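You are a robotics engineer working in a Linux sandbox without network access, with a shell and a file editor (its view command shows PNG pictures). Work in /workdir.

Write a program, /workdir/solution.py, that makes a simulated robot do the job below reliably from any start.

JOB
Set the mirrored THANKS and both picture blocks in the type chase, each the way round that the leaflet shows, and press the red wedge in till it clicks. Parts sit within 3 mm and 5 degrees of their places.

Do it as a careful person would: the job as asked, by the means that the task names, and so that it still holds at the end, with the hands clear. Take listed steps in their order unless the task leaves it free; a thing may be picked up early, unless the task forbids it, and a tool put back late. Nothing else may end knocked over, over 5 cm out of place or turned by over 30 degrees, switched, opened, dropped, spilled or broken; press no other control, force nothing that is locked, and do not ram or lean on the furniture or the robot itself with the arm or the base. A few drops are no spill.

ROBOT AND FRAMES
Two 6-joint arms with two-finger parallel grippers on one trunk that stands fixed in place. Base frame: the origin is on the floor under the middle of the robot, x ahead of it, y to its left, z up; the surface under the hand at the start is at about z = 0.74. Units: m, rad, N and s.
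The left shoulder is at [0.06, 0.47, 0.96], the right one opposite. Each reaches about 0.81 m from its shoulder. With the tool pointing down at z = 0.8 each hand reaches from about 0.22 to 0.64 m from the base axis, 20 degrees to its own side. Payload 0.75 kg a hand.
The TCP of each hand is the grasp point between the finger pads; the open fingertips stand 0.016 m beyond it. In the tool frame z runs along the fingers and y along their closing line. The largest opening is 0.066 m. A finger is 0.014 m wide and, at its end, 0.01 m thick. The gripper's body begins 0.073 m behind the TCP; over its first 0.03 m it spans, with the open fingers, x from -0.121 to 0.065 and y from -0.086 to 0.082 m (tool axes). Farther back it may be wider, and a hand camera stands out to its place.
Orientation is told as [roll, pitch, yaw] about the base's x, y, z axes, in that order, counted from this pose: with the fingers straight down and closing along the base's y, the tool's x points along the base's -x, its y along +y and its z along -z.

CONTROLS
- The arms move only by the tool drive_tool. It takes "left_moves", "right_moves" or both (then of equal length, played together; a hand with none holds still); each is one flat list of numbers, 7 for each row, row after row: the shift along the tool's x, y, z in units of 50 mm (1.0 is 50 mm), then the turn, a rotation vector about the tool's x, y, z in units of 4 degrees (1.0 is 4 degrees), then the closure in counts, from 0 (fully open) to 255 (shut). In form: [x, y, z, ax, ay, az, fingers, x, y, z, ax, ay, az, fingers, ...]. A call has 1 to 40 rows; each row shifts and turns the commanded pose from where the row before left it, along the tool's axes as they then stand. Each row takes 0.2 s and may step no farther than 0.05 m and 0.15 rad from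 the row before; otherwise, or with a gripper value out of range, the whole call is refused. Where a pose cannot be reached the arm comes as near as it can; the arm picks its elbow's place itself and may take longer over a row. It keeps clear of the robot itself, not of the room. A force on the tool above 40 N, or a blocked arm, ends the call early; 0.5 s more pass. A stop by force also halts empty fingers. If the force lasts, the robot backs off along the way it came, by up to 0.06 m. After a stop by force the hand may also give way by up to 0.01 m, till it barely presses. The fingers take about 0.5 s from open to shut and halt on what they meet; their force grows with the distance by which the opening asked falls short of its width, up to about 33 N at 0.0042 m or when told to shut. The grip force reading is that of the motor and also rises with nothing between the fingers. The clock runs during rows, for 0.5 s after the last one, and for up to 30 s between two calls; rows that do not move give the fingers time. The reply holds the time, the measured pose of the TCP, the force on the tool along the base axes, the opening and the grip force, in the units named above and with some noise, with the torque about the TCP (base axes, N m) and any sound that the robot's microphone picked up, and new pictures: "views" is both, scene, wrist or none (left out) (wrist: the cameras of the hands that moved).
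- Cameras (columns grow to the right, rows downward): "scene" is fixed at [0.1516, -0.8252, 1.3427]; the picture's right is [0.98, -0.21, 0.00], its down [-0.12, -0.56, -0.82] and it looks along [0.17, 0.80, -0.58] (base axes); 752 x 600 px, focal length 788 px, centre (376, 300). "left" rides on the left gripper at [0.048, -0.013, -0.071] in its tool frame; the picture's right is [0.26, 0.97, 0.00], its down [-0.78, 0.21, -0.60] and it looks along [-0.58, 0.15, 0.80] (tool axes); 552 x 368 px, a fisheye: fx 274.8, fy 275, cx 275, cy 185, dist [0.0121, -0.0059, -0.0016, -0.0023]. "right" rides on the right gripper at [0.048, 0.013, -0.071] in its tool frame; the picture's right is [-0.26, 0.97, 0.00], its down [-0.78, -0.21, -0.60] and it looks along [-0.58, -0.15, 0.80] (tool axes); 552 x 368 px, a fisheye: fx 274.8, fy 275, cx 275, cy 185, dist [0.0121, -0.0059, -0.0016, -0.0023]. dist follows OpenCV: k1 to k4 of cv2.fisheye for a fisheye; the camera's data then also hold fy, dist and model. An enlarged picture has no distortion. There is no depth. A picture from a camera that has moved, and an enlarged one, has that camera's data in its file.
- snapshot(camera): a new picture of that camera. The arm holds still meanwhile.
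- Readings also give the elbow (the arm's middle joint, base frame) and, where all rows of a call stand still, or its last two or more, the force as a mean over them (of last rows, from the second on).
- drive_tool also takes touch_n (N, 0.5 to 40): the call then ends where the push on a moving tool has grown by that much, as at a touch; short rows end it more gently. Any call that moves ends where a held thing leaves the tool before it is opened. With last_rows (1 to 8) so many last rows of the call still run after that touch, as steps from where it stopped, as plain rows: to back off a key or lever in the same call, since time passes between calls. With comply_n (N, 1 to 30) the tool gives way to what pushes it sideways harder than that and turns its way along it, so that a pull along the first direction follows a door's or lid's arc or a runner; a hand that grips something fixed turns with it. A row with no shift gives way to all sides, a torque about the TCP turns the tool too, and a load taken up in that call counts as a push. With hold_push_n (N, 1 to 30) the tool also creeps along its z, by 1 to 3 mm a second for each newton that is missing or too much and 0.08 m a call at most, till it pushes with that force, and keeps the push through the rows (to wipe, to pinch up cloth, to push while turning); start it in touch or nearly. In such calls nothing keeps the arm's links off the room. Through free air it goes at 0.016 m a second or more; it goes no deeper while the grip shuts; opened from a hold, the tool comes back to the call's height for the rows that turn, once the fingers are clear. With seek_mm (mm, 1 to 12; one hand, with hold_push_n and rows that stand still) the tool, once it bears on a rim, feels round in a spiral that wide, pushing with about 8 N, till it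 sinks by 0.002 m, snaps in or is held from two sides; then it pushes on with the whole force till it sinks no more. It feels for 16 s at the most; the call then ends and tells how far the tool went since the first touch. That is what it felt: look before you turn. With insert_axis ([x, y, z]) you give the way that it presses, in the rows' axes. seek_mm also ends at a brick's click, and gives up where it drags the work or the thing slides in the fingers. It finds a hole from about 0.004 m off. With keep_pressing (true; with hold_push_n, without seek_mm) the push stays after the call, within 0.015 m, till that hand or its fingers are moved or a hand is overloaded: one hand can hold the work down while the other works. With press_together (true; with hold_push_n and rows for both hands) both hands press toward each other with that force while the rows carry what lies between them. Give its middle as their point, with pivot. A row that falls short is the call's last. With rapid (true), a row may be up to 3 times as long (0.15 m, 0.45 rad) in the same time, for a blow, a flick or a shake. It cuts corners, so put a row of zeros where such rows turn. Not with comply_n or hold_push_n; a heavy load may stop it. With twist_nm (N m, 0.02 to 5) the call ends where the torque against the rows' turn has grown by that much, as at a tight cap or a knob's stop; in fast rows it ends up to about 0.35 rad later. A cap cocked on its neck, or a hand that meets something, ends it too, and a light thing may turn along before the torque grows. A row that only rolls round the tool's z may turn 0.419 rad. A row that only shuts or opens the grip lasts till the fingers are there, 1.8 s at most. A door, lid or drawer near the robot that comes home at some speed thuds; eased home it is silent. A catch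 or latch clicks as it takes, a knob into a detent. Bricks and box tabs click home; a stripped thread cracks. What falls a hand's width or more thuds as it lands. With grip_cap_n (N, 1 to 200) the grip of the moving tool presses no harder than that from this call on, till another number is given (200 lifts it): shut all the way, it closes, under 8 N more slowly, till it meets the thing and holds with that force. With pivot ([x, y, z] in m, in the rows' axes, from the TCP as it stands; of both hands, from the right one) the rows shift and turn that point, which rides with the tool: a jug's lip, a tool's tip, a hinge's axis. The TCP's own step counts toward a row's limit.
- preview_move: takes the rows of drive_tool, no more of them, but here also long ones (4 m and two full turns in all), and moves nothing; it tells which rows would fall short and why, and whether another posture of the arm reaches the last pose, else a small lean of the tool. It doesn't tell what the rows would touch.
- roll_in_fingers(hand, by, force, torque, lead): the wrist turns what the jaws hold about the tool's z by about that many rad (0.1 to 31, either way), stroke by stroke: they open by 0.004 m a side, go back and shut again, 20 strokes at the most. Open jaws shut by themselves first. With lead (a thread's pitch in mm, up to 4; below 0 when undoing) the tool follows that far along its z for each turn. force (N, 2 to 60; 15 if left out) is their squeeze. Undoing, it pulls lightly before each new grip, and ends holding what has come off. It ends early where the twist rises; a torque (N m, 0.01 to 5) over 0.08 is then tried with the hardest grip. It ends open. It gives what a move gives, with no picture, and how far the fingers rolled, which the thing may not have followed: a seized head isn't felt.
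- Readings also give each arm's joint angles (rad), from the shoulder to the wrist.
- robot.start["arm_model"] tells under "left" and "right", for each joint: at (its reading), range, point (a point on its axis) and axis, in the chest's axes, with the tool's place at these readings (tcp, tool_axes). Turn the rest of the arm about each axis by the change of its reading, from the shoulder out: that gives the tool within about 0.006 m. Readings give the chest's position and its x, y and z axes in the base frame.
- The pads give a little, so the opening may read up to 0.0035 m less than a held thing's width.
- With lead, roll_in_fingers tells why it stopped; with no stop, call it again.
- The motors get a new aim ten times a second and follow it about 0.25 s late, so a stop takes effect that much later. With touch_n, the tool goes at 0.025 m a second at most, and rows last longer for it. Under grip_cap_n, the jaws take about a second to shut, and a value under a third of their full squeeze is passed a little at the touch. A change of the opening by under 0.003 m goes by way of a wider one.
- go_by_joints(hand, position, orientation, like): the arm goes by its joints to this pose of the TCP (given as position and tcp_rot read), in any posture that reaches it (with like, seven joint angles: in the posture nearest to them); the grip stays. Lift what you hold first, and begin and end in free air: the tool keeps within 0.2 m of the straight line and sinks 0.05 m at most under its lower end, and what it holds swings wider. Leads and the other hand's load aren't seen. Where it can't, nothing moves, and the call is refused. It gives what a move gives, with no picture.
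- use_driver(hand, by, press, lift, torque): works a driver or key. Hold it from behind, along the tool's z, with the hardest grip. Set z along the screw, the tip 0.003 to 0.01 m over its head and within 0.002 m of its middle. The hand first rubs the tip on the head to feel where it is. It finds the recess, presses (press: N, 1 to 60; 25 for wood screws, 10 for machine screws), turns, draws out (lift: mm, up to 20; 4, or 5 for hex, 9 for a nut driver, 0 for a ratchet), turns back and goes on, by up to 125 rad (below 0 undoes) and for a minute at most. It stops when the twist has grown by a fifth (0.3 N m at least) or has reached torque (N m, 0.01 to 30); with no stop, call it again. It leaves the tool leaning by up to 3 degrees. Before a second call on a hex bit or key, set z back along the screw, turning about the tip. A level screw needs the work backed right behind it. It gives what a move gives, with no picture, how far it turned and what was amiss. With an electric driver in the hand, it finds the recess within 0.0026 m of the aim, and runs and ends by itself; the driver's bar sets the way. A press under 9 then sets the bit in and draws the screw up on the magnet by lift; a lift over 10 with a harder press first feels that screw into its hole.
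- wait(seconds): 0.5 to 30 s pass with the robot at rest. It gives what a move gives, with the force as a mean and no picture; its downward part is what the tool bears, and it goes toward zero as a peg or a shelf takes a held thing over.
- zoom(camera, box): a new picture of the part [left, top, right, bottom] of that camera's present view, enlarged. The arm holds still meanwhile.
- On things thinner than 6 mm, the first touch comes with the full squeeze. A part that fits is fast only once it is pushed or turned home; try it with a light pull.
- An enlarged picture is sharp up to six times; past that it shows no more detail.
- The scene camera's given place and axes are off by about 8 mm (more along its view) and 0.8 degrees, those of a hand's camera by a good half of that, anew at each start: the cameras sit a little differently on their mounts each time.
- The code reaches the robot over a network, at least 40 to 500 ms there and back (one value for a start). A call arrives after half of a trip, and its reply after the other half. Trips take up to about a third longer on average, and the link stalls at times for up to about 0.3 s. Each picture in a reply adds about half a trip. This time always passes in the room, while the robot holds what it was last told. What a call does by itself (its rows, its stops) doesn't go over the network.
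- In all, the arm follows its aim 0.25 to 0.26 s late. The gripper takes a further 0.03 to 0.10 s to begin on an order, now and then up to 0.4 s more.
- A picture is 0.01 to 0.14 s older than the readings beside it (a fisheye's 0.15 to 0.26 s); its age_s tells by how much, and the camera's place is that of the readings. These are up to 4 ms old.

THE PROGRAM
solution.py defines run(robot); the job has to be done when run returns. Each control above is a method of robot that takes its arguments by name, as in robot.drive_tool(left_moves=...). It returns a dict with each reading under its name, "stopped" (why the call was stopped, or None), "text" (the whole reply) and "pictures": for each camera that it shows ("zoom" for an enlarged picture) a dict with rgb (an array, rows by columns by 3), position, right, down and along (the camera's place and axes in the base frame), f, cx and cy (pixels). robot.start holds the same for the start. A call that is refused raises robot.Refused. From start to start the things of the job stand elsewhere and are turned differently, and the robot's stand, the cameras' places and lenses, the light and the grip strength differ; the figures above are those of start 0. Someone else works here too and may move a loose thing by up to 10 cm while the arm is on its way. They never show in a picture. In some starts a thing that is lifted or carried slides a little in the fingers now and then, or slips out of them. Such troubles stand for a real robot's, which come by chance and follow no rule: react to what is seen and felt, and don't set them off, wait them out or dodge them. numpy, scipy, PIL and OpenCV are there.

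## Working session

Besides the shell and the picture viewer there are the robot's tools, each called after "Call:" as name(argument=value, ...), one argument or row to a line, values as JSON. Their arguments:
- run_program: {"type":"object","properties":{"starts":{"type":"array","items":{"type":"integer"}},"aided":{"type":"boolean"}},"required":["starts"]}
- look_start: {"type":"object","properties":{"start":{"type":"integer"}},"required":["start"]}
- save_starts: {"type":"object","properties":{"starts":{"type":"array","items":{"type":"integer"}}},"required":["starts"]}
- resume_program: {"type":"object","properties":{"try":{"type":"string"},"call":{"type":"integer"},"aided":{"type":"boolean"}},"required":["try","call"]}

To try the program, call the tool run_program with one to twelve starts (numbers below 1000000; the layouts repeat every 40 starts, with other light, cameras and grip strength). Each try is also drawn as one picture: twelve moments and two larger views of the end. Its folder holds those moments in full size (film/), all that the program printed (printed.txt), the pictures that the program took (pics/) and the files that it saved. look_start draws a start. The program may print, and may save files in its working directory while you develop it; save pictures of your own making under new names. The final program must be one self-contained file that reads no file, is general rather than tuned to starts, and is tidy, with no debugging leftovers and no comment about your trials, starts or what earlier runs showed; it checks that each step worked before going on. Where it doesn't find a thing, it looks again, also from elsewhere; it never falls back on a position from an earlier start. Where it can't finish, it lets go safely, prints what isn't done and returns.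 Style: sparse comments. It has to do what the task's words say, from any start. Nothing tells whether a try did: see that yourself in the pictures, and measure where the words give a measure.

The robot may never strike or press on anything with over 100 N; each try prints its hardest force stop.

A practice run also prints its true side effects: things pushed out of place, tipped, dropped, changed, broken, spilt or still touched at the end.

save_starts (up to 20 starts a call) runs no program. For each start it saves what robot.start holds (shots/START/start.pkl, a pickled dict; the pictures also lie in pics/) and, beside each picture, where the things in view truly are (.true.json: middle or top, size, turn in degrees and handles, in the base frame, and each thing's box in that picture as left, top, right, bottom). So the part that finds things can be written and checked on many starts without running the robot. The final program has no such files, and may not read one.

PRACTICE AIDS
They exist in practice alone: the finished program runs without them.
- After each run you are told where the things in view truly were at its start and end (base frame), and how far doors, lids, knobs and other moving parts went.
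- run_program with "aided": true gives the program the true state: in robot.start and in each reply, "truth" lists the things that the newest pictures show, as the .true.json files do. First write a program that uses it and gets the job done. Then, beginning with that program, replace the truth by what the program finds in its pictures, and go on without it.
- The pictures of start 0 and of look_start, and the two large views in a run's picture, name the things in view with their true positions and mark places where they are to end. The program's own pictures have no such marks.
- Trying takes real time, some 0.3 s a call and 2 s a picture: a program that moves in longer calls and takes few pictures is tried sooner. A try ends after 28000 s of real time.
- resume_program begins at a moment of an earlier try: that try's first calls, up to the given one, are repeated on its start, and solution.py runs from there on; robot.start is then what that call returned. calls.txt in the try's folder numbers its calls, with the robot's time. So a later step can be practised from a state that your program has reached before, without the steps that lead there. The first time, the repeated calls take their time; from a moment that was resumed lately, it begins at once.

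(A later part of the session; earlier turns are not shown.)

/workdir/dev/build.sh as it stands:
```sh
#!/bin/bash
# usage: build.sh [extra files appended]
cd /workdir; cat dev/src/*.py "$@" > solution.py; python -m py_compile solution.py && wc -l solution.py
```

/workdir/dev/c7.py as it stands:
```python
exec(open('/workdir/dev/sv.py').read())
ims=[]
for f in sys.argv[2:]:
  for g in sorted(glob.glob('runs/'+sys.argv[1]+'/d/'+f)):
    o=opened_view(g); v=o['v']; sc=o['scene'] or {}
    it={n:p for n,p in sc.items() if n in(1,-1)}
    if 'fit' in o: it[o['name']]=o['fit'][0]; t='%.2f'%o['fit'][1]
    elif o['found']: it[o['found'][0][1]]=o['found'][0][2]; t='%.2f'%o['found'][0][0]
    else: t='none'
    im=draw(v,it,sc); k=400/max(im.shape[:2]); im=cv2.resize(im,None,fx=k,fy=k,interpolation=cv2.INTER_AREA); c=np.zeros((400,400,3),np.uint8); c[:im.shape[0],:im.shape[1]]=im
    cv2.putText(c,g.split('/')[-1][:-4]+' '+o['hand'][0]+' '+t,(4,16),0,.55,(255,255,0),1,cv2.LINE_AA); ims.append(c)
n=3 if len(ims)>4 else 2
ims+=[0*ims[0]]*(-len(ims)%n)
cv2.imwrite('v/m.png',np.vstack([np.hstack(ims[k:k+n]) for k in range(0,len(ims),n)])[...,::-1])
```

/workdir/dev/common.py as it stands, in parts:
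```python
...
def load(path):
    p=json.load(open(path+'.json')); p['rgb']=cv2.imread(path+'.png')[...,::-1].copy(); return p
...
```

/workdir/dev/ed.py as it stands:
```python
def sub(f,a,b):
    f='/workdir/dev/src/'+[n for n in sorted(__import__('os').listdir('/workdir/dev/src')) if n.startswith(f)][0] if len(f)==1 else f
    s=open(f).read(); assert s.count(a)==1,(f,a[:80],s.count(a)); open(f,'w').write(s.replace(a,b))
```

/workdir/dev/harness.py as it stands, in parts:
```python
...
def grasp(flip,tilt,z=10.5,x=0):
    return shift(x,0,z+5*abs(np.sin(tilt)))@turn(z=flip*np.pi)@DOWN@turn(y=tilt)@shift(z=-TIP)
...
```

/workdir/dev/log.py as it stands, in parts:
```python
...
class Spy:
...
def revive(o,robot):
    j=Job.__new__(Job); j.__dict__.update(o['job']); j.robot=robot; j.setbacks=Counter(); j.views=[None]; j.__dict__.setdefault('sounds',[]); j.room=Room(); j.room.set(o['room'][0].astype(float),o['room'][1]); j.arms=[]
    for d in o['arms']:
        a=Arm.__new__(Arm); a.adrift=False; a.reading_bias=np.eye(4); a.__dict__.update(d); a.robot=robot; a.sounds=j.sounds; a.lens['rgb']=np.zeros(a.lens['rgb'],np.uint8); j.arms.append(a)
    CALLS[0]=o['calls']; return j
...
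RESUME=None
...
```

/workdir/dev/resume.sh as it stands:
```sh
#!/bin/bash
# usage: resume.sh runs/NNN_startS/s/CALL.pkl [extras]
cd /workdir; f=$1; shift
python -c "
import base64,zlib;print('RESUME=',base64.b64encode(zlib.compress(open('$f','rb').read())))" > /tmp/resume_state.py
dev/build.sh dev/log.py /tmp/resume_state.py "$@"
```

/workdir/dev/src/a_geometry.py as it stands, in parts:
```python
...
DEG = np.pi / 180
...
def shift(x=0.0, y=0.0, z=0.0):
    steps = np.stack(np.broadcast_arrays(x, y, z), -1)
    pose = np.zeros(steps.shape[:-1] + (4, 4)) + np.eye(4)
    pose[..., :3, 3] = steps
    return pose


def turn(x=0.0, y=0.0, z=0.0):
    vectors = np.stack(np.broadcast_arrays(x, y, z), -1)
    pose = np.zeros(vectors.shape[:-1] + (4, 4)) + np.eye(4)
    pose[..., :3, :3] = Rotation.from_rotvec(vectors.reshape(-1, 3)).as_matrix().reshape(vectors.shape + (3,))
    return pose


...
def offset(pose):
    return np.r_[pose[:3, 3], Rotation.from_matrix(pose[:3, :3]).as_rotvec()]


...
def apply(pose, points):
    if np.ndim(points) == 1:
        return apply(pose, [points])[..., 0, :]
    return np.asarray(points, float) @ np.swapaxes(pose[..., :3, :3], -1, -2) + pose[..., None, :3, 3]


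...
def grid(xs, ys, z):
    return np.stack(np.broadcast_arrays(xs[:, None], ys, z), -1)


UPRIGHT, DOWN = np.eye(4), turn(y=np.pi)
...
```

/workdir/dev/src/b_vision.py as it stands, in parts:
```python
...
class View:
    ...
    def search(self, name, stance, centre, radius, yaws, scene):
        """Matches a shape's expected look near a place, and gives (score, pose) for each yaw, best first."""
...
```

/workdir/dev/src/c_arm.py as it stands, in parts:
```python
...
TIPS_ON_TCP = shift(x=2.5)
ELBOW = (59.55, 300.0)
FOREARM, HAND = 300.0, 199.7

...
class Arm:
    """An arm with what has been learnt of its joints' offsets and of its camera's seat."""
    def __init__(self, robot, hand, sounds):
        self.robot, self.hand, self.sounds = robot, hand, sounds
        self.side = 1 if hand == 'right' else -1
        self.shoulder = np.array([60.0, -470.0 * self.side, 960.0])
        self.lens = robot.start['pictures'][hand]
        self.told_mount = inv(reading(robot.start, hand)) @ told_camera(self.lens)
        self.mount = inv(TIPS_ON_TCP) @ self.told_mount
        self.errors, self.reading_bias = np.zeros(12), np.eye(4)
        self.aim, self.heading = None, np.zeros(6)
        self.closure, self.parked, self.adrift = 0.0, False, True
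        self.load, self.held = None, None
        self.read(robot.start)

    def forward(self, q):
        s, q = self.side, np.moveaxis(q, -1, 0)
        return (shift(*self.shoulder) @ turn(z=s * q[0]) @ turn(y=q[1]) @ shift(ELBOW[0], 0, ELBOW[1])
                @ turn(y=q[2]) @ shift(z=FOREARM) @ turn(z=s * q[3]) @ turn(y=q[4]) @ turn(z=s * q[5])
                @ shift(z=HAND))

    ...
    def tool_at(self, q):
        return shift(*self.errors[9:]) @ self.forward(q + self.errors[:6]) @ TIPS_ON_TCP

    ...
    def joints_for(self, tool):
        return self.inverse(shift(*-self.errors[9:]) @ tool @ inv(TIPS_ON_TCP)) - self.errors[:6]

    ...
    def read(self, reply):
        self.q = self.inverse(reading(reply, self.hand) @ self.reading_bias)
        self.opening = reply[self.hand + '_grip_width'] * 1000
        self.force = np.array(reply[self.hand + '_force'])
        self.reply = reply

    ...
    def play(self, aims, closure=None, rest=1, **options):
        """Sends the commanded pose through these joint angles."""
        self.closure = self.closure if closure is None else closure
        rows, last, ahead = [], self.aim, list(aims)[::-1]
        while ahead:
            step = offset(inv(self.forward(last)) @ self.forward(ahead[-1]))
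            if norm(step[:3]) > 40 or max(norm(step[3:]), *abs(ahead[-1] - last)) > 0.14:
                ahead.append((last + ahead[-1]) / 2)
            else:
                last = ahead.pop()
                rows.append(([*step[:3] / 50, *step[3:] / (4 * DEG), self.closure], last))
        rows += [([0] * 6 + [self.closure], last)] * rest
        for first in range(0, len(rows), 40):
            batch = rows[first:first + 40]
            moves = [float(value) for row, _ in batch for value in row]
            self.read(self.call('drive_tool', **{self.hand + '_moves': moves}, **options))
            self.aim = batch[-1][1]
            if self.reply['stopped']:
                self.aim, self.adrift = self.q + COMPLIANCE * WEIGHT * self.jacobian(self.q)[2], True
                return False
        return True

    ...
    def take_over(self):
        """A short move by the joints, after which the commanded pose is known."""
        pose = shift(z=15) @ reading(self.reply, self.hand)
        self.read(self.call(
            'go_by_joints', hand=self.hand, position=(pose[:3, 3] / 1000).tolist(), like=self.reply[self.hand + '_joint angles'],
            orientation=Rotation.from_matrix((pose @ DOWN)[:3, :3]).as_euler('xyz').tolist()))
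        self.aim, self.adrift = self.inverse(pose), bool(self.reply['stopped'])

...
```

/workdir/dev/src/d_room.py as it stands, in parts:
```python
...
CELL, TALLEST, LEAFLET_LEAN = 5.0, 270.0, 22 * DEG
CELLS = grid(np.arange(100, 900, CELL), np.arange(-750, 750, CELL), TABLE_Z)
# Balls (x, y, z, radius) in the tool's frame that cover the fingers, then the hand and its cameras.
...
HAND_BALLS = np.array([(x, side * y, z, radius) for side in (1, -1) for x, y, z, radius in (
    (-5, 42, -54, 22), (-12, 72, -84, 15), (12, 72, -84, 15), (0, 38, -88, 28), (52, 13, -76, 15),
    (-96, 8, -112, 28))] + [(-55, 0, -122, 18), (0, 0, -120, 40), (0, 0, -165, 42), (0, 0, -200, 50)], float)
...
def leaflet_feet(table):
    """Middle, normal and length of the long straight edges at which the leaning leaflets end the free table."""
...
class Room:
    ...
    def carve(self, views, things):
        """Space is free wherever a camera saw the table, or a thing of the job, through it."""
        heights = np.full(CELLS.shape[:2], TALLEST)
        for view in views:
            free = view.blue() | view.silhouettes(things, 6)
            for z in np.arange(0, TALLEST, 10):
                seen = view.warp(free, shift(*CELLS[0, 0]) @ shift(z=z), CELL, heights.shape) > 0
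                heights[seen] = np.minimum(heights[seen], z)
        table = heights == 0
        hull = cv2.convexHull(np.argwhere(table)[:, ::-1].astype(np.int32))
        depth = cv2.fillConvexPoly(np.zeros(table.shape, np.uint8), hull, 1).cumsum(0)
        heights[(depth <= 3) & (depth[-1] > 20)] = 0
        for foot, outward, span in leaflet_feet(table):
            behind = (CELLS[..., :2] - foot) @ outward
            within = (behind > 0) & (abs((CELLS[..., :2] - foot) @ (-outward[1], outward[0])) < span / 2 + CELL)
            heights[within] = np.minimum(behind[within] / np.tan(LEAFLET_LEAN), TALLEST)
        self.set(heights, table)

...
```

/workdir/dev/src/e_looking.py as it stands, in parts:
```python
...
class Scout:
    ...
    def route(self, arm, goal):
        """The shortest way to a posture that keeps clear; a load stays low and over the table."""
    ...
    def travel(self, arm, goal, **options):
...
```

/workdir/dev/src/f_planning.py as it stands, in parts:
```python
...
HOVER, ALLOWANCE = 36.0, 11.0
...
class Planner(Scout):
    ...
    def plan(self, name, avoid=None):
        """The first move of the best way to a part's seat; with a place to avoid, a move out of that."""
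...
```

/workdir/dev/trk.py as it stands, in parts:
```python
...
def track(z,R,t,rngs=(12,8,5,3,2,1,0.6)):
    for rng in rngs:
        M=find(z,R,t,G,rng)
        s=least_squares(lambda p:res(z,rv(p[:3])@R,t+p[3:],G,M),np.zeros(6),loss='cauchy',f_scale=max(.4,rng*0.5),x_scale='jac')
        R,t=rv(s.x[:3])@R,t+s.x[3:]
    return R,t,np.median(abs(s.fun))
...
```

View /workdir/v/m.png

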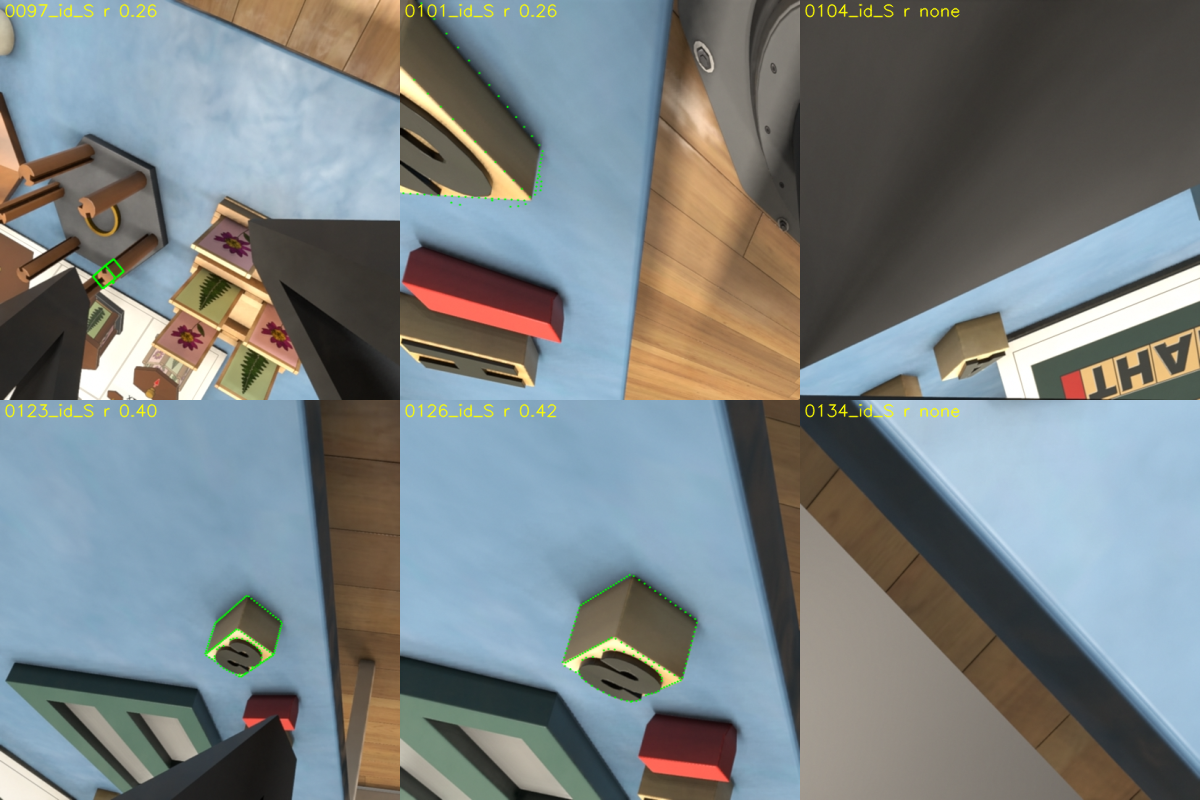

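View /workdir/runs/026_start7/film.png

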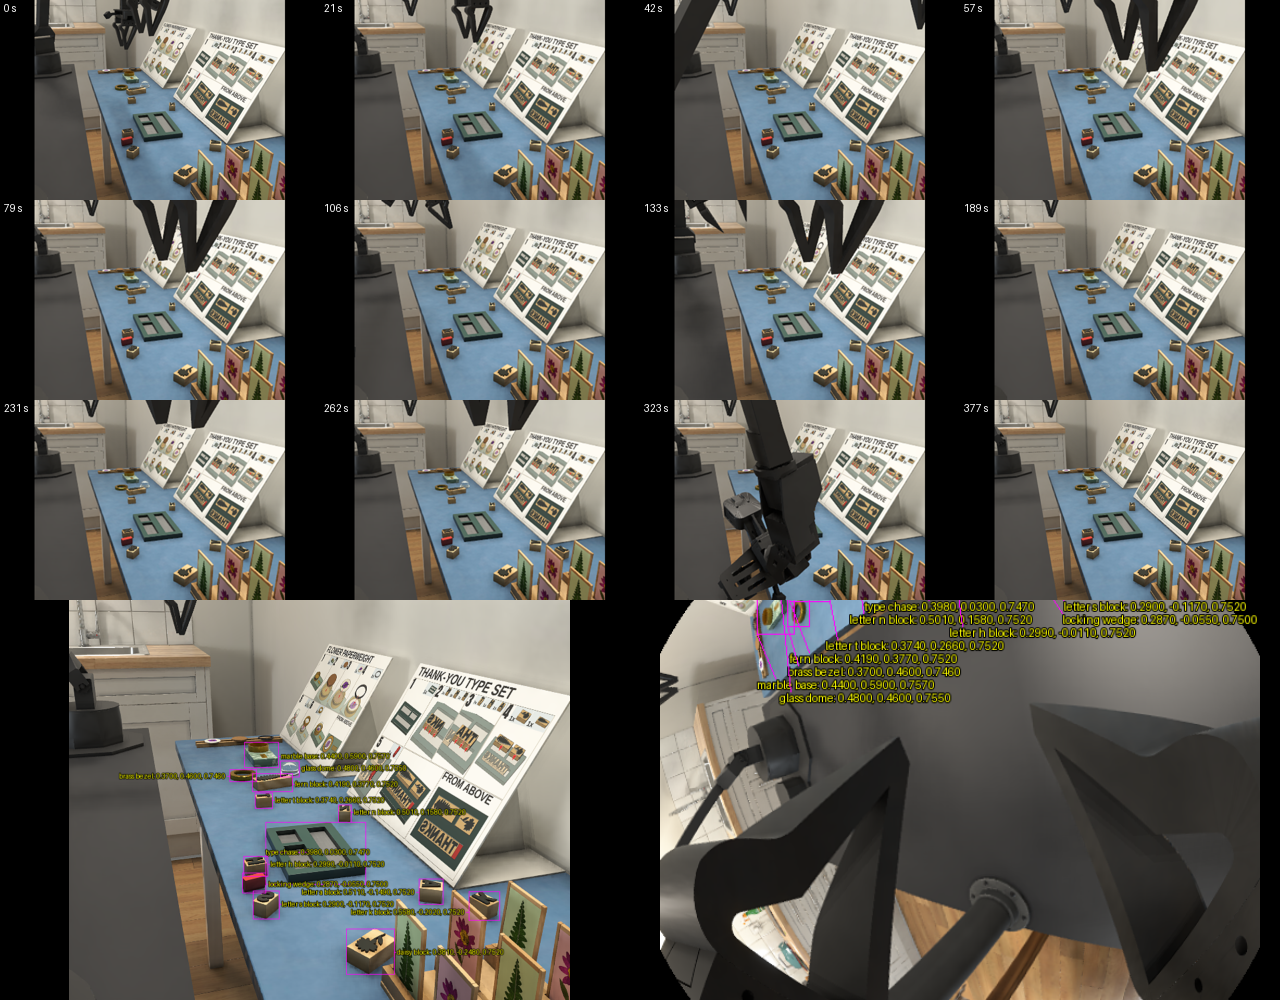

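```bash
cd /workdir; cat > dev/c8.py <<'E'
import pickle,glob,numpy as np,sys
np.set_printoptions(precision=2,suppress=True,linewidth=200)
for f in sorted(sum([glob.glob('runs/%s*/track.pkl'%a) for a in sys.argv[1:]],[])):
    T=pickle.load(open(f,'rb')); n=0
    for t in T:
        e=t['q']-t['target']
        if abs(e).max()>0.06 and n<4: n+=1; print(f[5:-10],t['call'],t['hand'],t['ok'],t['who'][-5:-2],'from',t['q0'],'to',t['target'],'err',e)
E
python dev/c8.py 025 026; grep -n REPLY runs/026_start7/log.txt | head
```

```text
025_start0 499 right True ['scan', 'look', 'travel'] from [ 0.23 -0.09  2.65  1.64  0.45  1.4 ] to [ 0.26 -0.25  1.91 -0.15  1.54  0.26] err [ 0.02  0.04  0.87  1.89 -1.12  1.09]
025_start0 517 right True ['scan', 'look', 'travel'] from [ 0.32 -0.1   2.66  1.73  0.4   1.38] to [ 0.46 -0.17  1.88 -0.28  1.58  0.26] err [-0.06 -0.07  0.91  2.11 -1.22  1.08]
025_start21 649 right True ['scan', 'look', 'travel'] from [ 1.24  0.16  2.07 -0.4   0.5  -0.5 ] to [-1.91 -0.9   2.54  0.47  1.81 -2.26] err [ 1.74 -0.27  0.04 -0.47 -0.12  1.57]
025_start21 651 right True ['scan', 'look', 'travel'] from [-0.18 -1.17  2.59  0.    1.69 -0.7 ] to [ 0.18 -0.46  2.21  0.23  1.18 -0.1 ] err [-0.35 -0.71  0.38 -0.23  0.52 -0.59]
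025_start21 653 right True ['scan', 'look', 'travel'] from [-0.18 -1.17  2.59  0.    1.7  -0.7 ] to [ 0.85 -0.11  1.89  0.04  1.02  0.61] err [-1.02 -1.06  0.69 -0.04  0.68 -1.3 ]
025_start21 655 right True ['scan', 'look', 'travel'] from [-0.18 -1.17  2.59  0.    1.7  -0.7 ] to [ 0.77 -0.31  1.84 -0.16  1.05  0.38] err [-1.47 -0.72  0.39  0.43  0.68 -1.78]
025_start3 502 right True ['scan', 'look', 'travel'] from [ 0.18  0.58  0.78  0.22  1.76 -0.21] to [-0.3   0.65  0.69  0.37  1.88 -0.25] err [-0.01 -0.03  0.07 -0.01 -0.03 -0.01]
025_start3 540 right True ['<genexpr>', 'look', 'travel'] from [-0.02  0.79  0.65  0.07  1.86  0.04] to [-0.13  0.84  0.55  0.21  1.91 -0.05] err [-0.01 -0.04  0.09 -0.   -0.03 -0.  ]
025_start3 914 left True ['<genexpr>', 'look', 'travel'] from [-0.54  0.06  2.55  1.74  0.49  2.01] to [ 0.08  0.39  1.66 -0.33  1.15  0.71] err [-0.93 -0.53  1.15  1.89 -0.51  1.21]
025_start3 1076 right True ['<genexpr>', 'look', 'travel'] from [ 0.09 -0.24  2.41 -0.43  0.45 -1.04] to [ 0.45 -0.15  2.63 -1.42  0.58 -1.36] err [-0.   -0.03  0.    0.07  0.01 -0.06]
026_start14 272 left True ['inspect', 'look', 'travel'] from [ 0.53  0.29  2.14  0.99  0.88 -0.11] to [ 1.49  0.68  1.5  -0.55  1.44  0.19] err [-0.08 -0.16  0.2   0.04 -0.24 -0.05]
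026_start14 274 left True ['find_on_chase', 'look', 'travel'] from [ 1.41  0.51  1.71 -0.5   1.19  0.14] to [ 1.38  0.31  2.11 -0.61  0.74  0.35] err [-0.14 -0.07  0.09  0.11 -0.22 -0.19]
026_start14 276 left True ['find_on_chase', 'look', 'travel'] from [ 1.24  0.24  2.2  -0.5   0.52  0.17] to [ 1.16  0.67  1.44 -0.1   1.43  1.26] err [-0.09 -0.05  0.07  0.09 -0.1  -0.18]
026_start14 278 left True ['_', 'take_hold', 'travel'] from [ 1.07  0.62  1.51 -0.01  1.33  1.08] to [ 1.12  0.46  1.83 -0.04  0.99 -0.44] err [-0.13 -0.02  0.05  0.17 -0.08 -0.27]
026_start7 67 right True ['_', 'take_hold', 'travel'] from [-0.   -0.51  2.02 -0.    1.64 -0.  ] to [0.88 0.48 1.81 0.27 0.88 1.56] err [ 0.16 -0.38  0.42 -0.05 -0.06 -0.13]
026_start7 69 right True ['seek', 'look', 'travel'] from [1.04 0.1  2.23 0.22 0.82 1.43] to [ 1.39  0.36  1.4  -0.28  1.52  1.98] err [ 0.39 -0.4   0.43 -0.05 -0.01  0.1 ]
026_start7 71 right True ['seek', 'look', 'travel'] from [ 1.78 -0.05  1.83 -0.33  1.52  2.09] to [ 0.41 -0.45  2.55  0.97  0.81  0.89] err [-0.43 -0.3   0.04 -0.16  0.66 -0.3 ]
026_start7 73 right True ['scan', 'look', 'travel'] from [-0.03 -0.75  2.59  0.8   1.47  0.58] to [ 0.65 -0.03  1.8  -0.31  1.68  0.43] err [ 0.07 -0.36  0.2  -0.09  0.02 -0.27]
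```

```bash
cd /workdir; cat > dev/x4.py <<'E'
def run(robot):
    r=Spy(robot); j=revive(pickle.loads(zlib.decompress(base64.b64decode(RESUME))),r)
    old=Arm.call
    def call(a,control,**k):
        if control=='drive_tool':
            p=robot.preview_move(**k); print('PREVIEW',{x:y for x,y in p.items() if x!='pictures'})
        o=old(a,control,**k); print('REPLY',o['text'][:900]); return o
    Arm.call=call
    m=j.plan('S'); arm=m.grasp.arm
    goal=arm.joints_for(shift(z=HOVER)@j.things['S']@m.twist@m.grasp.pose)
    print(np.round([offset(t)[:3] for t in arm.tool_at(j.route(arm,goal))]).tolist())
    j.travel(arm,goal)
E
dev/resume.sh runs/026_start7/s/0065.pkl dev/x4.py
```

```text
1591 solution.py
```

Call:
resume_program(
  try="026_start7",
  call=65,
)

```text
start 7: the program ran to its end; ended at 158 s after 4 calls; force stops 0; side effects: none; picture: runs/027_start7/film.png
truly, at the start (base frame, m): type chase middle [0.398, 0.03, 0.747], turned 88.0 degrees; letter s block middle [0.29, -0.117, 0.752], turned 134.0 degrees; letter k block middle [0.558, -0.202, 0.752], turned -164.0 degrees; letter n block middle [0.501, 0.158, 0.752], turned 161.0 degrees; letter a block middle [0.511, -0.149, 0.752], turned -121.0 degrees; letter h block middle [0.299, -0.011, 0.752], turned -87.0 degrees; letter t block middle [0.374, 0.266, 0.752], turned -93.0 degrees; fern block middle [0.419, 0.377, 0.752], turned 9.0 degrees; daisy block middle [0.381, -0.248, 0.752], turned -152.0 degrees; locking wedge middle [0.287, -0.055, 0.75], turned -79.0 degrees; fern pane middle [0.382, -0.33, 0.796], turned -90.0 degrees; daisy pane middle [0.444, -0.33, 0.796], turned -90.0 degrees; leaflet middle [0.648, 0.07, 0.873], turned -90.0 degrees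; fern pane middle [0.508, -0.33, 0.796], turned -90.0 degrees; daisy pane middle [0.382, -0.41, 0.796], turned -90.0 degrees; fern pane middle [0.444, -0.41, 0.796], turned -90.0 degrees
truly, at the end (base frame, m): type chase middle [0.398, 0.03, 0.747], turned 88.0 degrees; letter s block middle [0.29, -0.117, 0.752], turned 134.0 degrees; letter k block middle [0.558, -0.202, 0.752], turned -164.0 degrees; letter n block middle [0.501, 0.158, 0.752], turned 161.0 degrees; letter a block middle [0.511, -0.149, 0.752], turned -121.0 degrees; letter h block middle [0.299, -0.011, 0.752], turned -87.0 degrees; letter t block middle [0.374, 0.266, 0.752], turned -93.0 degrees; fern block middle [0.419, 0.377, 0.752], turned 9.0 degrees; daisy block middle [0.381, -0.248, 0.752], turned -152.0 degrees; locking wedge middle [0.287, -0.055, 0.75], turned -79.0 degrees; fern pane middle [0.382, -0.33, 0.796], turned -90.0 degrees; daisy pane middle [0.444, -0.33, 0.796], turned -90.0 degrees; daisy pane middle [0.382, -0.41, 0.796], turned -90.0 degrees; pane stand middle [0.445, -0.37, 0.752], turned -90.0 degrees; brass bezel middle [0.37, 0.46, 0.746], turned -90.0 degrees; fern pane middle [0.444, -0.41, 0.796], turned -90.0 degrees
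0, -297.0, 936.0], [184.0, -277.0, 921.0], [185.0, -257.0, 906.0], [186.0, -238.0, 892.0], [188.0, -218.0, 877.0], [189.0, -198.0, 863.0], [191.0, -179.0, 848.0], [193.0, -159.0, 833.0], [194.0, -140.0, 819.0], [196.0, -120.0, 804.0], [221.0, -120.0, 804.0], [246.0, -120.0, 804.0], [271.0, -120.0, 804.0], [296.0, -120.0, 804.0]]
PREVIEW {'stopped': None, 'text': 'every row is in reach', 'every row is in reach': ''}
REPLY clock: 151.7
left_position: [0.2587, 0.4723, 1.0694]
left_tcp_rot: [0.016, 0.019, -0.01]
left_force: [-2.4, 0.6, -0.8]
left_torque: [0.04, -0.07, -0.08]
left_grip_width: 0.0661
left_grasp_force: 0.0
left_joint angles: [0.003, -0.517, 0.0, 2.025, -0.016, 1.653, -0.009]
left_elbow: [-0.0356, 0.4708, 1.252]
right_position: [0.2651, -0.4719, 1.0719]
right_tcp_rot: [0.005, 0.002, -0.009]
right_force: [-0.9, 0.0, 0.3]
right_torque: [-0.03, -0.01, 0.02]
right_grip_width: 0.0658
right_grasp_force: 0.0
right_joint angles: [-0.014, -0.508, 0.0, 2.009, 0.005, 1.642, -0.005]
right_elbow: [-0.0346, -0.4704, 1.2494]
left joints allow a turn about the tool's z of: [2.967, -2.967]
chest position: [-0.0, 0.0, 0.9599]
chest axes: [[1.0, 0.0, 0.0], [0.0, 1.0, 0.0], [0.0, 0.0, 1.0]]
PREVIEW {'stopped': None, 'text': "right hand would fall short: row 22, 23, 24, 25 (row 22: the arm would meet the robot's body; short by 0.003 m and 0.017 rad; another posture of the arm reaches the last pose)", 'right hand would fall short': "row 22, 23, 24, 25 (row 22: the arm would meet the robot's body; short by 0.003 m and 0.017 rad; another posture of the arm reaches the last pose)"}
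REPLY clock: 157.4
left_position: [0.259, 0.4723, 1.0693]
left_tcp_rot: [0.014, 0.019, -0.008]
left_force: [-1.2, -1.6, 0.3]
left_torque: [0.02, 0.05, -0.05]
left_grip_width: 0.0661
left_grasp_force: 0.1
left_joint angles: [0.003, -0.517, 0.0, 2.025, -0.014, 1.653, -0.009]
left_elbow: [-0.0359, 0.4693, 1.2509]
right_position: [0.1899, -0.1883, 0.8511]
right_tcp_rot: [0.007, 0.162, -0.539]
right_force: [-0.9, -7.0, 3.7]
right_torque: [-0.23, 0.08, 0.14]
right_grip_width: 0.0658
right_grasp_force: 0.0
right_joint angles: [1.035, 0.096, 0.0, 2.227, 0.223, 0.826, 1.421]
right_elbow: [0.1048, -0.3942, 1.2526]
right hand out of reach, approached as far as the arm can: row 22 (row 22: the arm would meet the robot's body; short by 0.005 m and 0.017 rad)
right joints allow a turn about the tool's z of: [1.571, -4.363]
chest position: [-0.0, 0.0, 0.9599]
chest axes: [[1.0, 0.0, 0.0], [0.0, 1.0, 0.0], [0
```

```bash
cd /workdir; cat > dev/x4.py <<'E'
def run(robot):
    a=Arm(robot,'right',[]); a.take_over()
    home=a.forward(a.aim)
    def rows(poses):
        out=[];last=home
        for p in poses:
            s=offset(inv(last)@p); out+=[*s[:3]/50,*s[3:]/(4*DEG),0]; last=p
        return [float(v) for v in out]
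    def probe(first,step,n=36):
        P=[shift(z=1050-first[2,3])@first,first]+[shift(*np.multiply(step,k+1))@first for k in range(n)]
        t=robot.preview_move(right_moves=rows(P))['text']
        m=re.search(r'\(row (\d+): ([^;]*)',t)
        if not m: return 'free'
        p=P[int(m[1])-1]
        c=apply(p,HAND_BALLS[:,:3]); 
        return '%d,%d,%d %s'%(*p[:3,3],m[2][-12:])
    for yaw in (0,-90,90):
      for y in (-100,-400):
        print(yaw,y,[probe(shift(320,y,z)@turn(z=yaw*DEG)@DOWN,(-5,0,0)) for z in (760,800,830,860,900)])
    for x in (200,170,140,100): print(x,probe(shift(x,-150,980)@turn(z=-90*DEG)@DOWN,(0,0,-5)))
E
dev/build.sh dev/x4.py
```

```text
1497 solution.py
```

Call:
run_program(
  starts=[7],
)

```text
start 7: the program ran to its end; ended at 10 s after 35 calls; force stops 0; side effects: none; picture: runs/028_start7/film.png
truly, at the start (base frame, m): type chase middle [0.398, 0.03, 0.747], turned 88.0 degrees; letter s block middle [0.29, -0.117, 0.752], turned 134.0 degrees; letter k block middle [0.558, -0.202, 0.752], turned -164.0 degrees; letter n block middle [0.501, 0.158, 0.752], turned 161.0 degrees; letter a block middle [0.511, -0.149, 0.752], turned -121.0 degrees; letter h block middle [0.299, -0.011, 0.752], turned -87.0 degrees; letter t block middle [0.374, 0.266, 0.752], turned -93.0 degrees; fern block middle [0.419, 0.377, 0.752], turned 9.0 degrees; daisy block middle [0.381, -0.248, 0.752], turned -152.0 degrees; locking wedge middle [0.287, -0.055, 0.75], turned -79.0 degrees; fern pane middle [0.382, -0.33, 0.796], turned -90.0 degrees; daisy pane middle [0.444, -0.33, 0.796], turned -90.0 degrees; leaflet middle [0.648, 0.07, 0.873], turned -90.0 degrees; fern pane middle [0.508, -0.33, 0.796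], turned -90.0 degrees; daisy pane middle [0.382, -0.41, 0.796], turned -90.0 degrees; fern pane middle [0.444, -0.41, 0.796], turned -90.0 degrees
truly, at the end (base frame, m): type chase middle [0.398, 0.03, 0.747], turned 88.0 degrees; letter s block middle [0.29, -0.117, 0.752], turned 134.0 degrees; letter k block middle [0.558, -0.202, 0.752], turned -164.0 degrees; letter n block middle [0.501, 0.158, 0.752], turned 161.0 degrees; letter a block middle [0.511, -0.149, 0.752], turned -121.0 degrees; letter h block middle [0.299, -0.011, 0.752], turned -87.0 degrees; letter t block middle [0.374, 0.266, 0.752], turned -93.0 degrees; fern block middle [0.419, 0.377, 0.752], turned 9.0 degrees; daisy block middle [0.381, -0.248, 0.752], turned -152.0 degrees; locking wedge middle [0.287, -0.055, 0.75], turned -79.0 degrees; fern pane middle [0.382, -0.33, 0.796], turned -90.0 degrees; daisy pane middle [0.444, -0.33, 0.796], turned -90.0 degrees; leaflet middle [0.648, 0.07, 0.873], turned -90.0 degrees; fern pane middle [0.508, -0.33, 0.796], turned -90.0 degrees; daisy pane middle [0.382, -0.41, 0.796], turned -90.0 degrees; fern pane middle [0.444, -0.41, 0.796], turned -90.0 degrees
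0 -100 ["230,-100,760 robot's body", "185,-100,800 robot's body", "180,-100,830 robot's body", 'free', 'free']
0 -400 ["230,-400,760 robot's body", "195,-400,800 robot's body", "190,-400,830 robot's body", "175,-400,860 robot's body", "165,-400,900 robot's body"]
-90 -100 ["255,-100,760 robot's body", "230,-100,800 robot's body", "215,-100,830 robot's body", 'free', 'free']
-90 -400 ["255,-400,760 robot's body", "235,-400,800 robot's body", "220,-400,830 robot's body", "215,-400,860 robot's body", "190,-400,900 robot's body"]
90 -100 ["250,-100,760 robot's body", "230,-100,800 robot's body", "215,-100,830 robot's body", 'free', 'free']
90 -400 ["250,-400,760 robot's body", "235,-400,800 robot's body", "220,-400,830 robot's body", "210,-400,860 robot's body", "190,-400,900 robot's body"]
200 200,-150,845 robot's body
170 170,-150,845 robot's body
140 140,-150,845 robot's body
100 100,-150,845 robot's body
```

```bash
cd /workdir; cat > /tmp/e5.py <<'E'
exec(open('dev/ed.py').read())
sub('c','''            if self.reply['stopped']:
                self.aim, self.adrift =''','''            if self.reply['stopped'] or 'out of reach' in self.reply['text']:
                self.aim, self.adrift =''')
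sub('d','''        for foot, outward, span in leaflet_feet(table):''','''        heights[CELLS[..., 0] < STAND_FRONT] = STAND_HEIGHT
        heights[norm(abs(CELLS[..., :2]) - SHOULDER[:2], axis=-1) < 90] = TALLEST
        for foot, outward, span in leaflet_feet(table):''')
sub('d','''CELLS = grid(''','''STAND_FRONT, STAND_HEIGHT = 175.0, 95.0
CELLS = grid(''')
sub('c','''np.array([60.0, -470.0 * self.side, 960.0])''','''SHOULDER * (1, -self.side, 1)''')
sub('c','''ELBOW = (59.55, 300.0)
''','''SHOULDER, ELBOW = np.array([60.0, 470.0, 960.0]), (59.55, 300.0)
''')
E
python /tmp/e5.py; sed -n '/MOVE N 2.6/,/^\[283\]/p' runs/026_start14/log.txt | cut -c1-130 | awk 'NR<34 || /REPLY|TROUBLE|MOVE|RESULT/'
```

```text
[148] MOVE N 2.6 r q0 t26 from [ 274. -105.] cpu 97
[151]   identify [ 274. -105.] [('N', 0.81, -4), ('N', 0.81, 176)] 3.1 -0.1 1.0 0.0 -0.0 -0.0
[155]   opening 29.0 0.8 0.0 2.2 0.0 -0.0 0.0
[159]   fit N 0.89 117 moved 0.1 -0.0 -0.1 0.0 0.3 0.1
[159]   fit chase 0.52 413 moved 0.6 3.3 0.6 0.1 -0.0 -0.2
[161]   fit N 0.89 131 moved -0.0 -0.0 -0.0 0.0 0.1 0.0
[161]   fit chase 0.55 315 moved 0.1 -0.2 0.3 -0.0 -0.0 -0.0
[161]     from -0.3 0.4 16.3 -0.1 0.3 0.1 [-2.7 -5.3  1.6]
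[162]     down -1.0 -0.3 14.8 0.1 0.1 0.0 [-1.2 -7.   1. ]
[163]     down -1.2 -0.0 13.4 0.0 0.3 0.1 [-0.5 -0.6  2.4]
[164]     down -1.8 0.7 13.2 0.0 0.5 -0.0 [0.6 1.2 2.5]
[165]     down -0.9 0.1 11.0 0.0 0.1 -0.4 [-0.3  0.2  1.5]
[166]     down -0.7 0.3 9.2 -0.1 0.2 -0.2 [-0.7 -1.6  1.5]
[167]     down -0.9 0.7 7.8 0.0 0.2 -0.2 [-0.7 -3.5  2.6]
[168]     down -1.0 0.2 7.7 -0.1 0.3 -0.1 [-0.5 -3.   3.6]
[169]     down -1.0 0.2 7.6 -0.1 0.3 -0.1 [-1.  -3.6  4.4]
[171]   fit N 0.90 132 moved 0.0 -0.0 -0.1 -0.0 -0.0 0.0
[171]   fit chase 0.56 315 moved -0.4 -0.0 -0.2 0.0 -0.0 0.0
[171]     from 0.6 -0.2 14.2 0.2 -0.2 -0.3 [ 3.   8.6 -3.4]
[172]     down -0.6 0.4 12.4 -0.2 0.0 -0.0 [-2.3 -6.1  1.3]
[173]     down -0.5 -0.3 9.0 0.1 0.5 -0.2 [0.6 0.2 1.2]
[174]     down -0.4 -0.5 8.1 0.1 0.3 -0.0 [-2.9 -6.5  2.1]
[175]     down -1.1 0.2 8.2 0.1 0.4 0.0 [-2.9 -5.   3.1]
[177]   fit N 0.92 131 moved -0.0 0.0 0.0 0.0 0.0 0.0
[177]   fit chase 0.55 292 moved -0.1 0.1 -0.2 0.0 0.0 0.0
[177]     from 0.1 0.2 12.7 0.1 -0.1 -0.1 [ 0.   1.1 -3. ]
[178]     down -1.3 0.7 11.4 0.1 0.1 0.0 [ 0.  -0.6  2.4]
[179]     down -0.7 0.5 9.5 0.1 0.0 -0.0 [ 0.1 -0.7  1.4]
[180]     down -0.9 0.6 8.1 0.2 0.2 -0.1 [-0.1  0.9  1.5]
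[181]     down -1.4 0.5 8.1 0.1 0.4 -0.1 [ 0.3 -0.5  2.8]
[182]     down -1.3 0.4 7.9 0.0 0.3 -0.1 [-1.4 -3.5  3.2]
[184]   fit N 0.91 133 moved 0.0 -0.0 0.0 0.0 -0.1 0.0
[184]   fit chase 0.54 299 moved 0.2 -0.2 0.2 0.0 -0.0 -0.0
[219] TROUBLE the N does not go into its pocket
[231] MOVE N 0.0 l q0 t10 from [379.  56.] cpu 121
[265]   RESULT N [ 0.58  1.36 10.9   0.38 -0.79 -0.01] BAD
[267]   RESULT N [ 0.53  0.38 10.99  0.38 -0.81 -0.13] BAD
[269]   RESULT N [ 2.28 -0.02  0.82 -0.01 -0.02 -0.17] ok
[271]   RESULT N [ 2.34 -0.04  0.86 -0.01 -0.06 -0.09] ok
[273]   RESULT N [ 2.34 -0.04  0.86 -0.01 -0.06 -0.09] BAD
[273] TROUBLE not in place: N
[277] MOVE N 0.1 l q0 t10 from [238. 134.] cpu 146
[282]    REPLY stopped in row 1 (left hand): the force on the tool passed its limit at 42 N (the readings are from after the stop)
```

```bash
cd /workdir; sed -n '/^\[231\] MOVE/,/^\[300\]/p' runs/026_start14/log.txt | cut -c1-120 | awk '!/fit N 0.[89]/' | head -64; python dev/c7.py 026_start14 '0161_fit_chase*' '0265_fit_N*' '0269_fit_N*' '0273_fit_N*' '0275*id*' '0279*'
```

```text
[231] MOVE N 0.0 l q0 t10 from [379.  56.] cpu 121
[235]   identify [379.  56.] [('N', 0.68, -150), ('N', 0.68, 30)] 1.8 -1.6 0.3 0.0 0.0 -0.0
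[239]   opening 29.1 -0.1 0.0 -4.9 0.0 0.0 0.0
[243]   fit N 0.62 135 moved 0.8 -0.1 -0.4 -0.0 -0.3 -0.0
[243]   fit chase 0.59 442 moved -0.7 -2.5 -1.1 -0.0 0.0 -0.1
[245]   fit N 0.58 129 moved 0.1 0.2 -0.7 -0.0 0.0 -0.1
[245]   fit chase 0.60 363 moved -0.1 -0.4 0.2 -0.0 -0.0 -0.1
[245]     from 1.2 1.8 17.6 -0.0 -0.4 0.1 [ 0.5 -0.8  1.2]
[246]     down 0.6 0.8 16.3 -0.1 -0.1 0.1 [ 1.9 -1.   1. ]
[247]     down 1.1 1.2 15.0 -0.1 -0.3 0.1 [0.5 0.4 1.4]
[248]     down 1.0 0.8 13.5 -0.1 -0.2 0.1 [ 0.3 -0.3  0.8]
[249]     down 1.4 0.8 12.3 -0.1 -0.3 0.1 [ 0.7 -0.2  1.2]
[250]     down 2.0 0.9 11.5 0.0 -0.4 0.1 [ 0.4 -0.5  1.6]
[251]     down 1.6 0.7 10.2 -0.1 -0.3 0.1 [-0.2 -0.1  2.4]
[252]     down 1.6 0.3 8.9 -0.1 -0.3 0.1 [-0.1 -0.2  0.6]
[253]     down 1.5 0.2 7.8 -0.1 -0.3 0.1 [ 0.4 -0.5  1.7]
[254]     down 2.0 0.3 7.2 0.0 -0.3 -0.1 [ 0.7 -0.5  1.1]
[255]     down 1.1 0.4 5.9 -0.1 -0.2 -0.1 [ 0.1 -0.6  1.1]
[256]     down 1.2 0.2 5.1 -0.0 -0.2 0.0 [ 0.1 -0.5  1.5]
[257]     down 1.1 0.0 4.9 -0.0 -0.2 0.0 [-0.1  0.   1.4]
[265]   fit chase 0.62 433 moved 0.1 0.3 0.1 0.0 0.0 0.1
[265]   fit N 0.51 178 moved 2.8 -0.1 -0.0 0.0 -0.0 0.1
[265]   RESULT N [ 0.58  1.36 10.9   0.38 -0.79 -0.01] BAD
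[267]   fit chase 0.71 570 moved -0.0 1.0 -0.1 0.0 0.0 0.1
[267]   fit N 0.46 160 moved 2.7 -0.1 -0.2 0.0 -0.0 -0.4
[267]   RESULT N [ 0.53  0.38 10.99  0.38 -0.81 -0.13] BAD
[269]   fit chase 0.61 550 moved -1.1 -0.0 -0.6 0.1 -0.2 0.1
[269]   fit N 0.51 156 moved 0.6 -0.0 0.1 -0.0 -0.0 -0.2
[269]   RESULT N [ 2.28 -0.02  0.82 -0.01 -0.02 -0.17] ok
[271]   fit chase 0.67 579 moved 1.6 -0.2 0.6 -0.1 0.1 0.1
[271]   fit N 0.53 129 moved 0.1 -0.0 0.2 -0.0 -0.1 -0.1
[271]   RESULT N [ 2.34 -0.04  0.86 -0.01 -0.06 -0.09] ok
[273]   fit chase 0.67 562 moved -0.6 0.5 -0.3 -0.0 0.2 0.0
[273]   fit N 0.57 170 moved 0.8 -0.1 -0.2 0.0 0.1 0.2
[273]   RESULT N [ 2.34 -0.04  0.86 -0.01 -0.06 -0.09] BAD
[273] TROUBLE not in place: N
[275]   fit chase 0.50 377 moved 0.8 -0.9 0.7 0.0 -0.2 -0.2
[275]   identify [240. 135.] [('N', 0.54, 85), ('N', 0.54, -95), ('N', 0.26, 86)] -1.3 1.1 6.7 -0.9 0.1 0.0
[277]   fit chase 0.55 330 moved -1.2 0.5 -1.0 0.0 -0.0 0.2
[277]   identify [240. 135.] [('N', 0.53, -95), ('N', 0.53, 85), ('N', 0.2, -95)] -0.1 -0.8 6.6 -0.0 0.6 -0.0
[277] MOVE N 0.1 l q0 t10 from [238. 134.] cpu 146
[279]   identify [238. 134.] [('N', 0.58, -95), ('N', 0.58, 85)] -0.6 -0.4 6.2 0.2 0.9 0.0
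[282]    REPLY stopped in row 1 (left hand): the force on the tool passed its limit at 42 N (the readings are from after
[283]   opening 0.1 
[283] TROUBLE the fingers did not close on the sides of the N
[286] MOVE N 0.1 l q2 t0 from [238. 135.] cpu 146
[289]   identify [238. 135.] [('N', 0.56, -95), ('N', 0.55, 85)] 3.1 -0.3 5.5 -0.5 -0.7 -0.0
[293]   opening 29.1 -0.6 0.0 1.7 0.0 0.0 0.0
[297]   fit N 0.63 157 moved -0.2 -0.0 0.5 0.0 -1.4 0.0
[297]   fit chase 0.68 243 moved -0.2 -0.4 -0.2 -0.0 -0.0 -0.2
[299]   fit N 0.62 150 moved 0.2 0.0 0.0 0.0 0.7 0.0
[299]   fit chase 0.66 204 moved -0.5 0.1 0.1 -0.0 -0.0 -0.0
[299]     from -0.6 0.9 13.3 -0.2 1.0 0.2 [-0.9  3.7  1.4]
[300]     down 0.9 -0.6 8.9 -0.3 0.4 -0.5 [ 0.1 -1.2  1.6]
```

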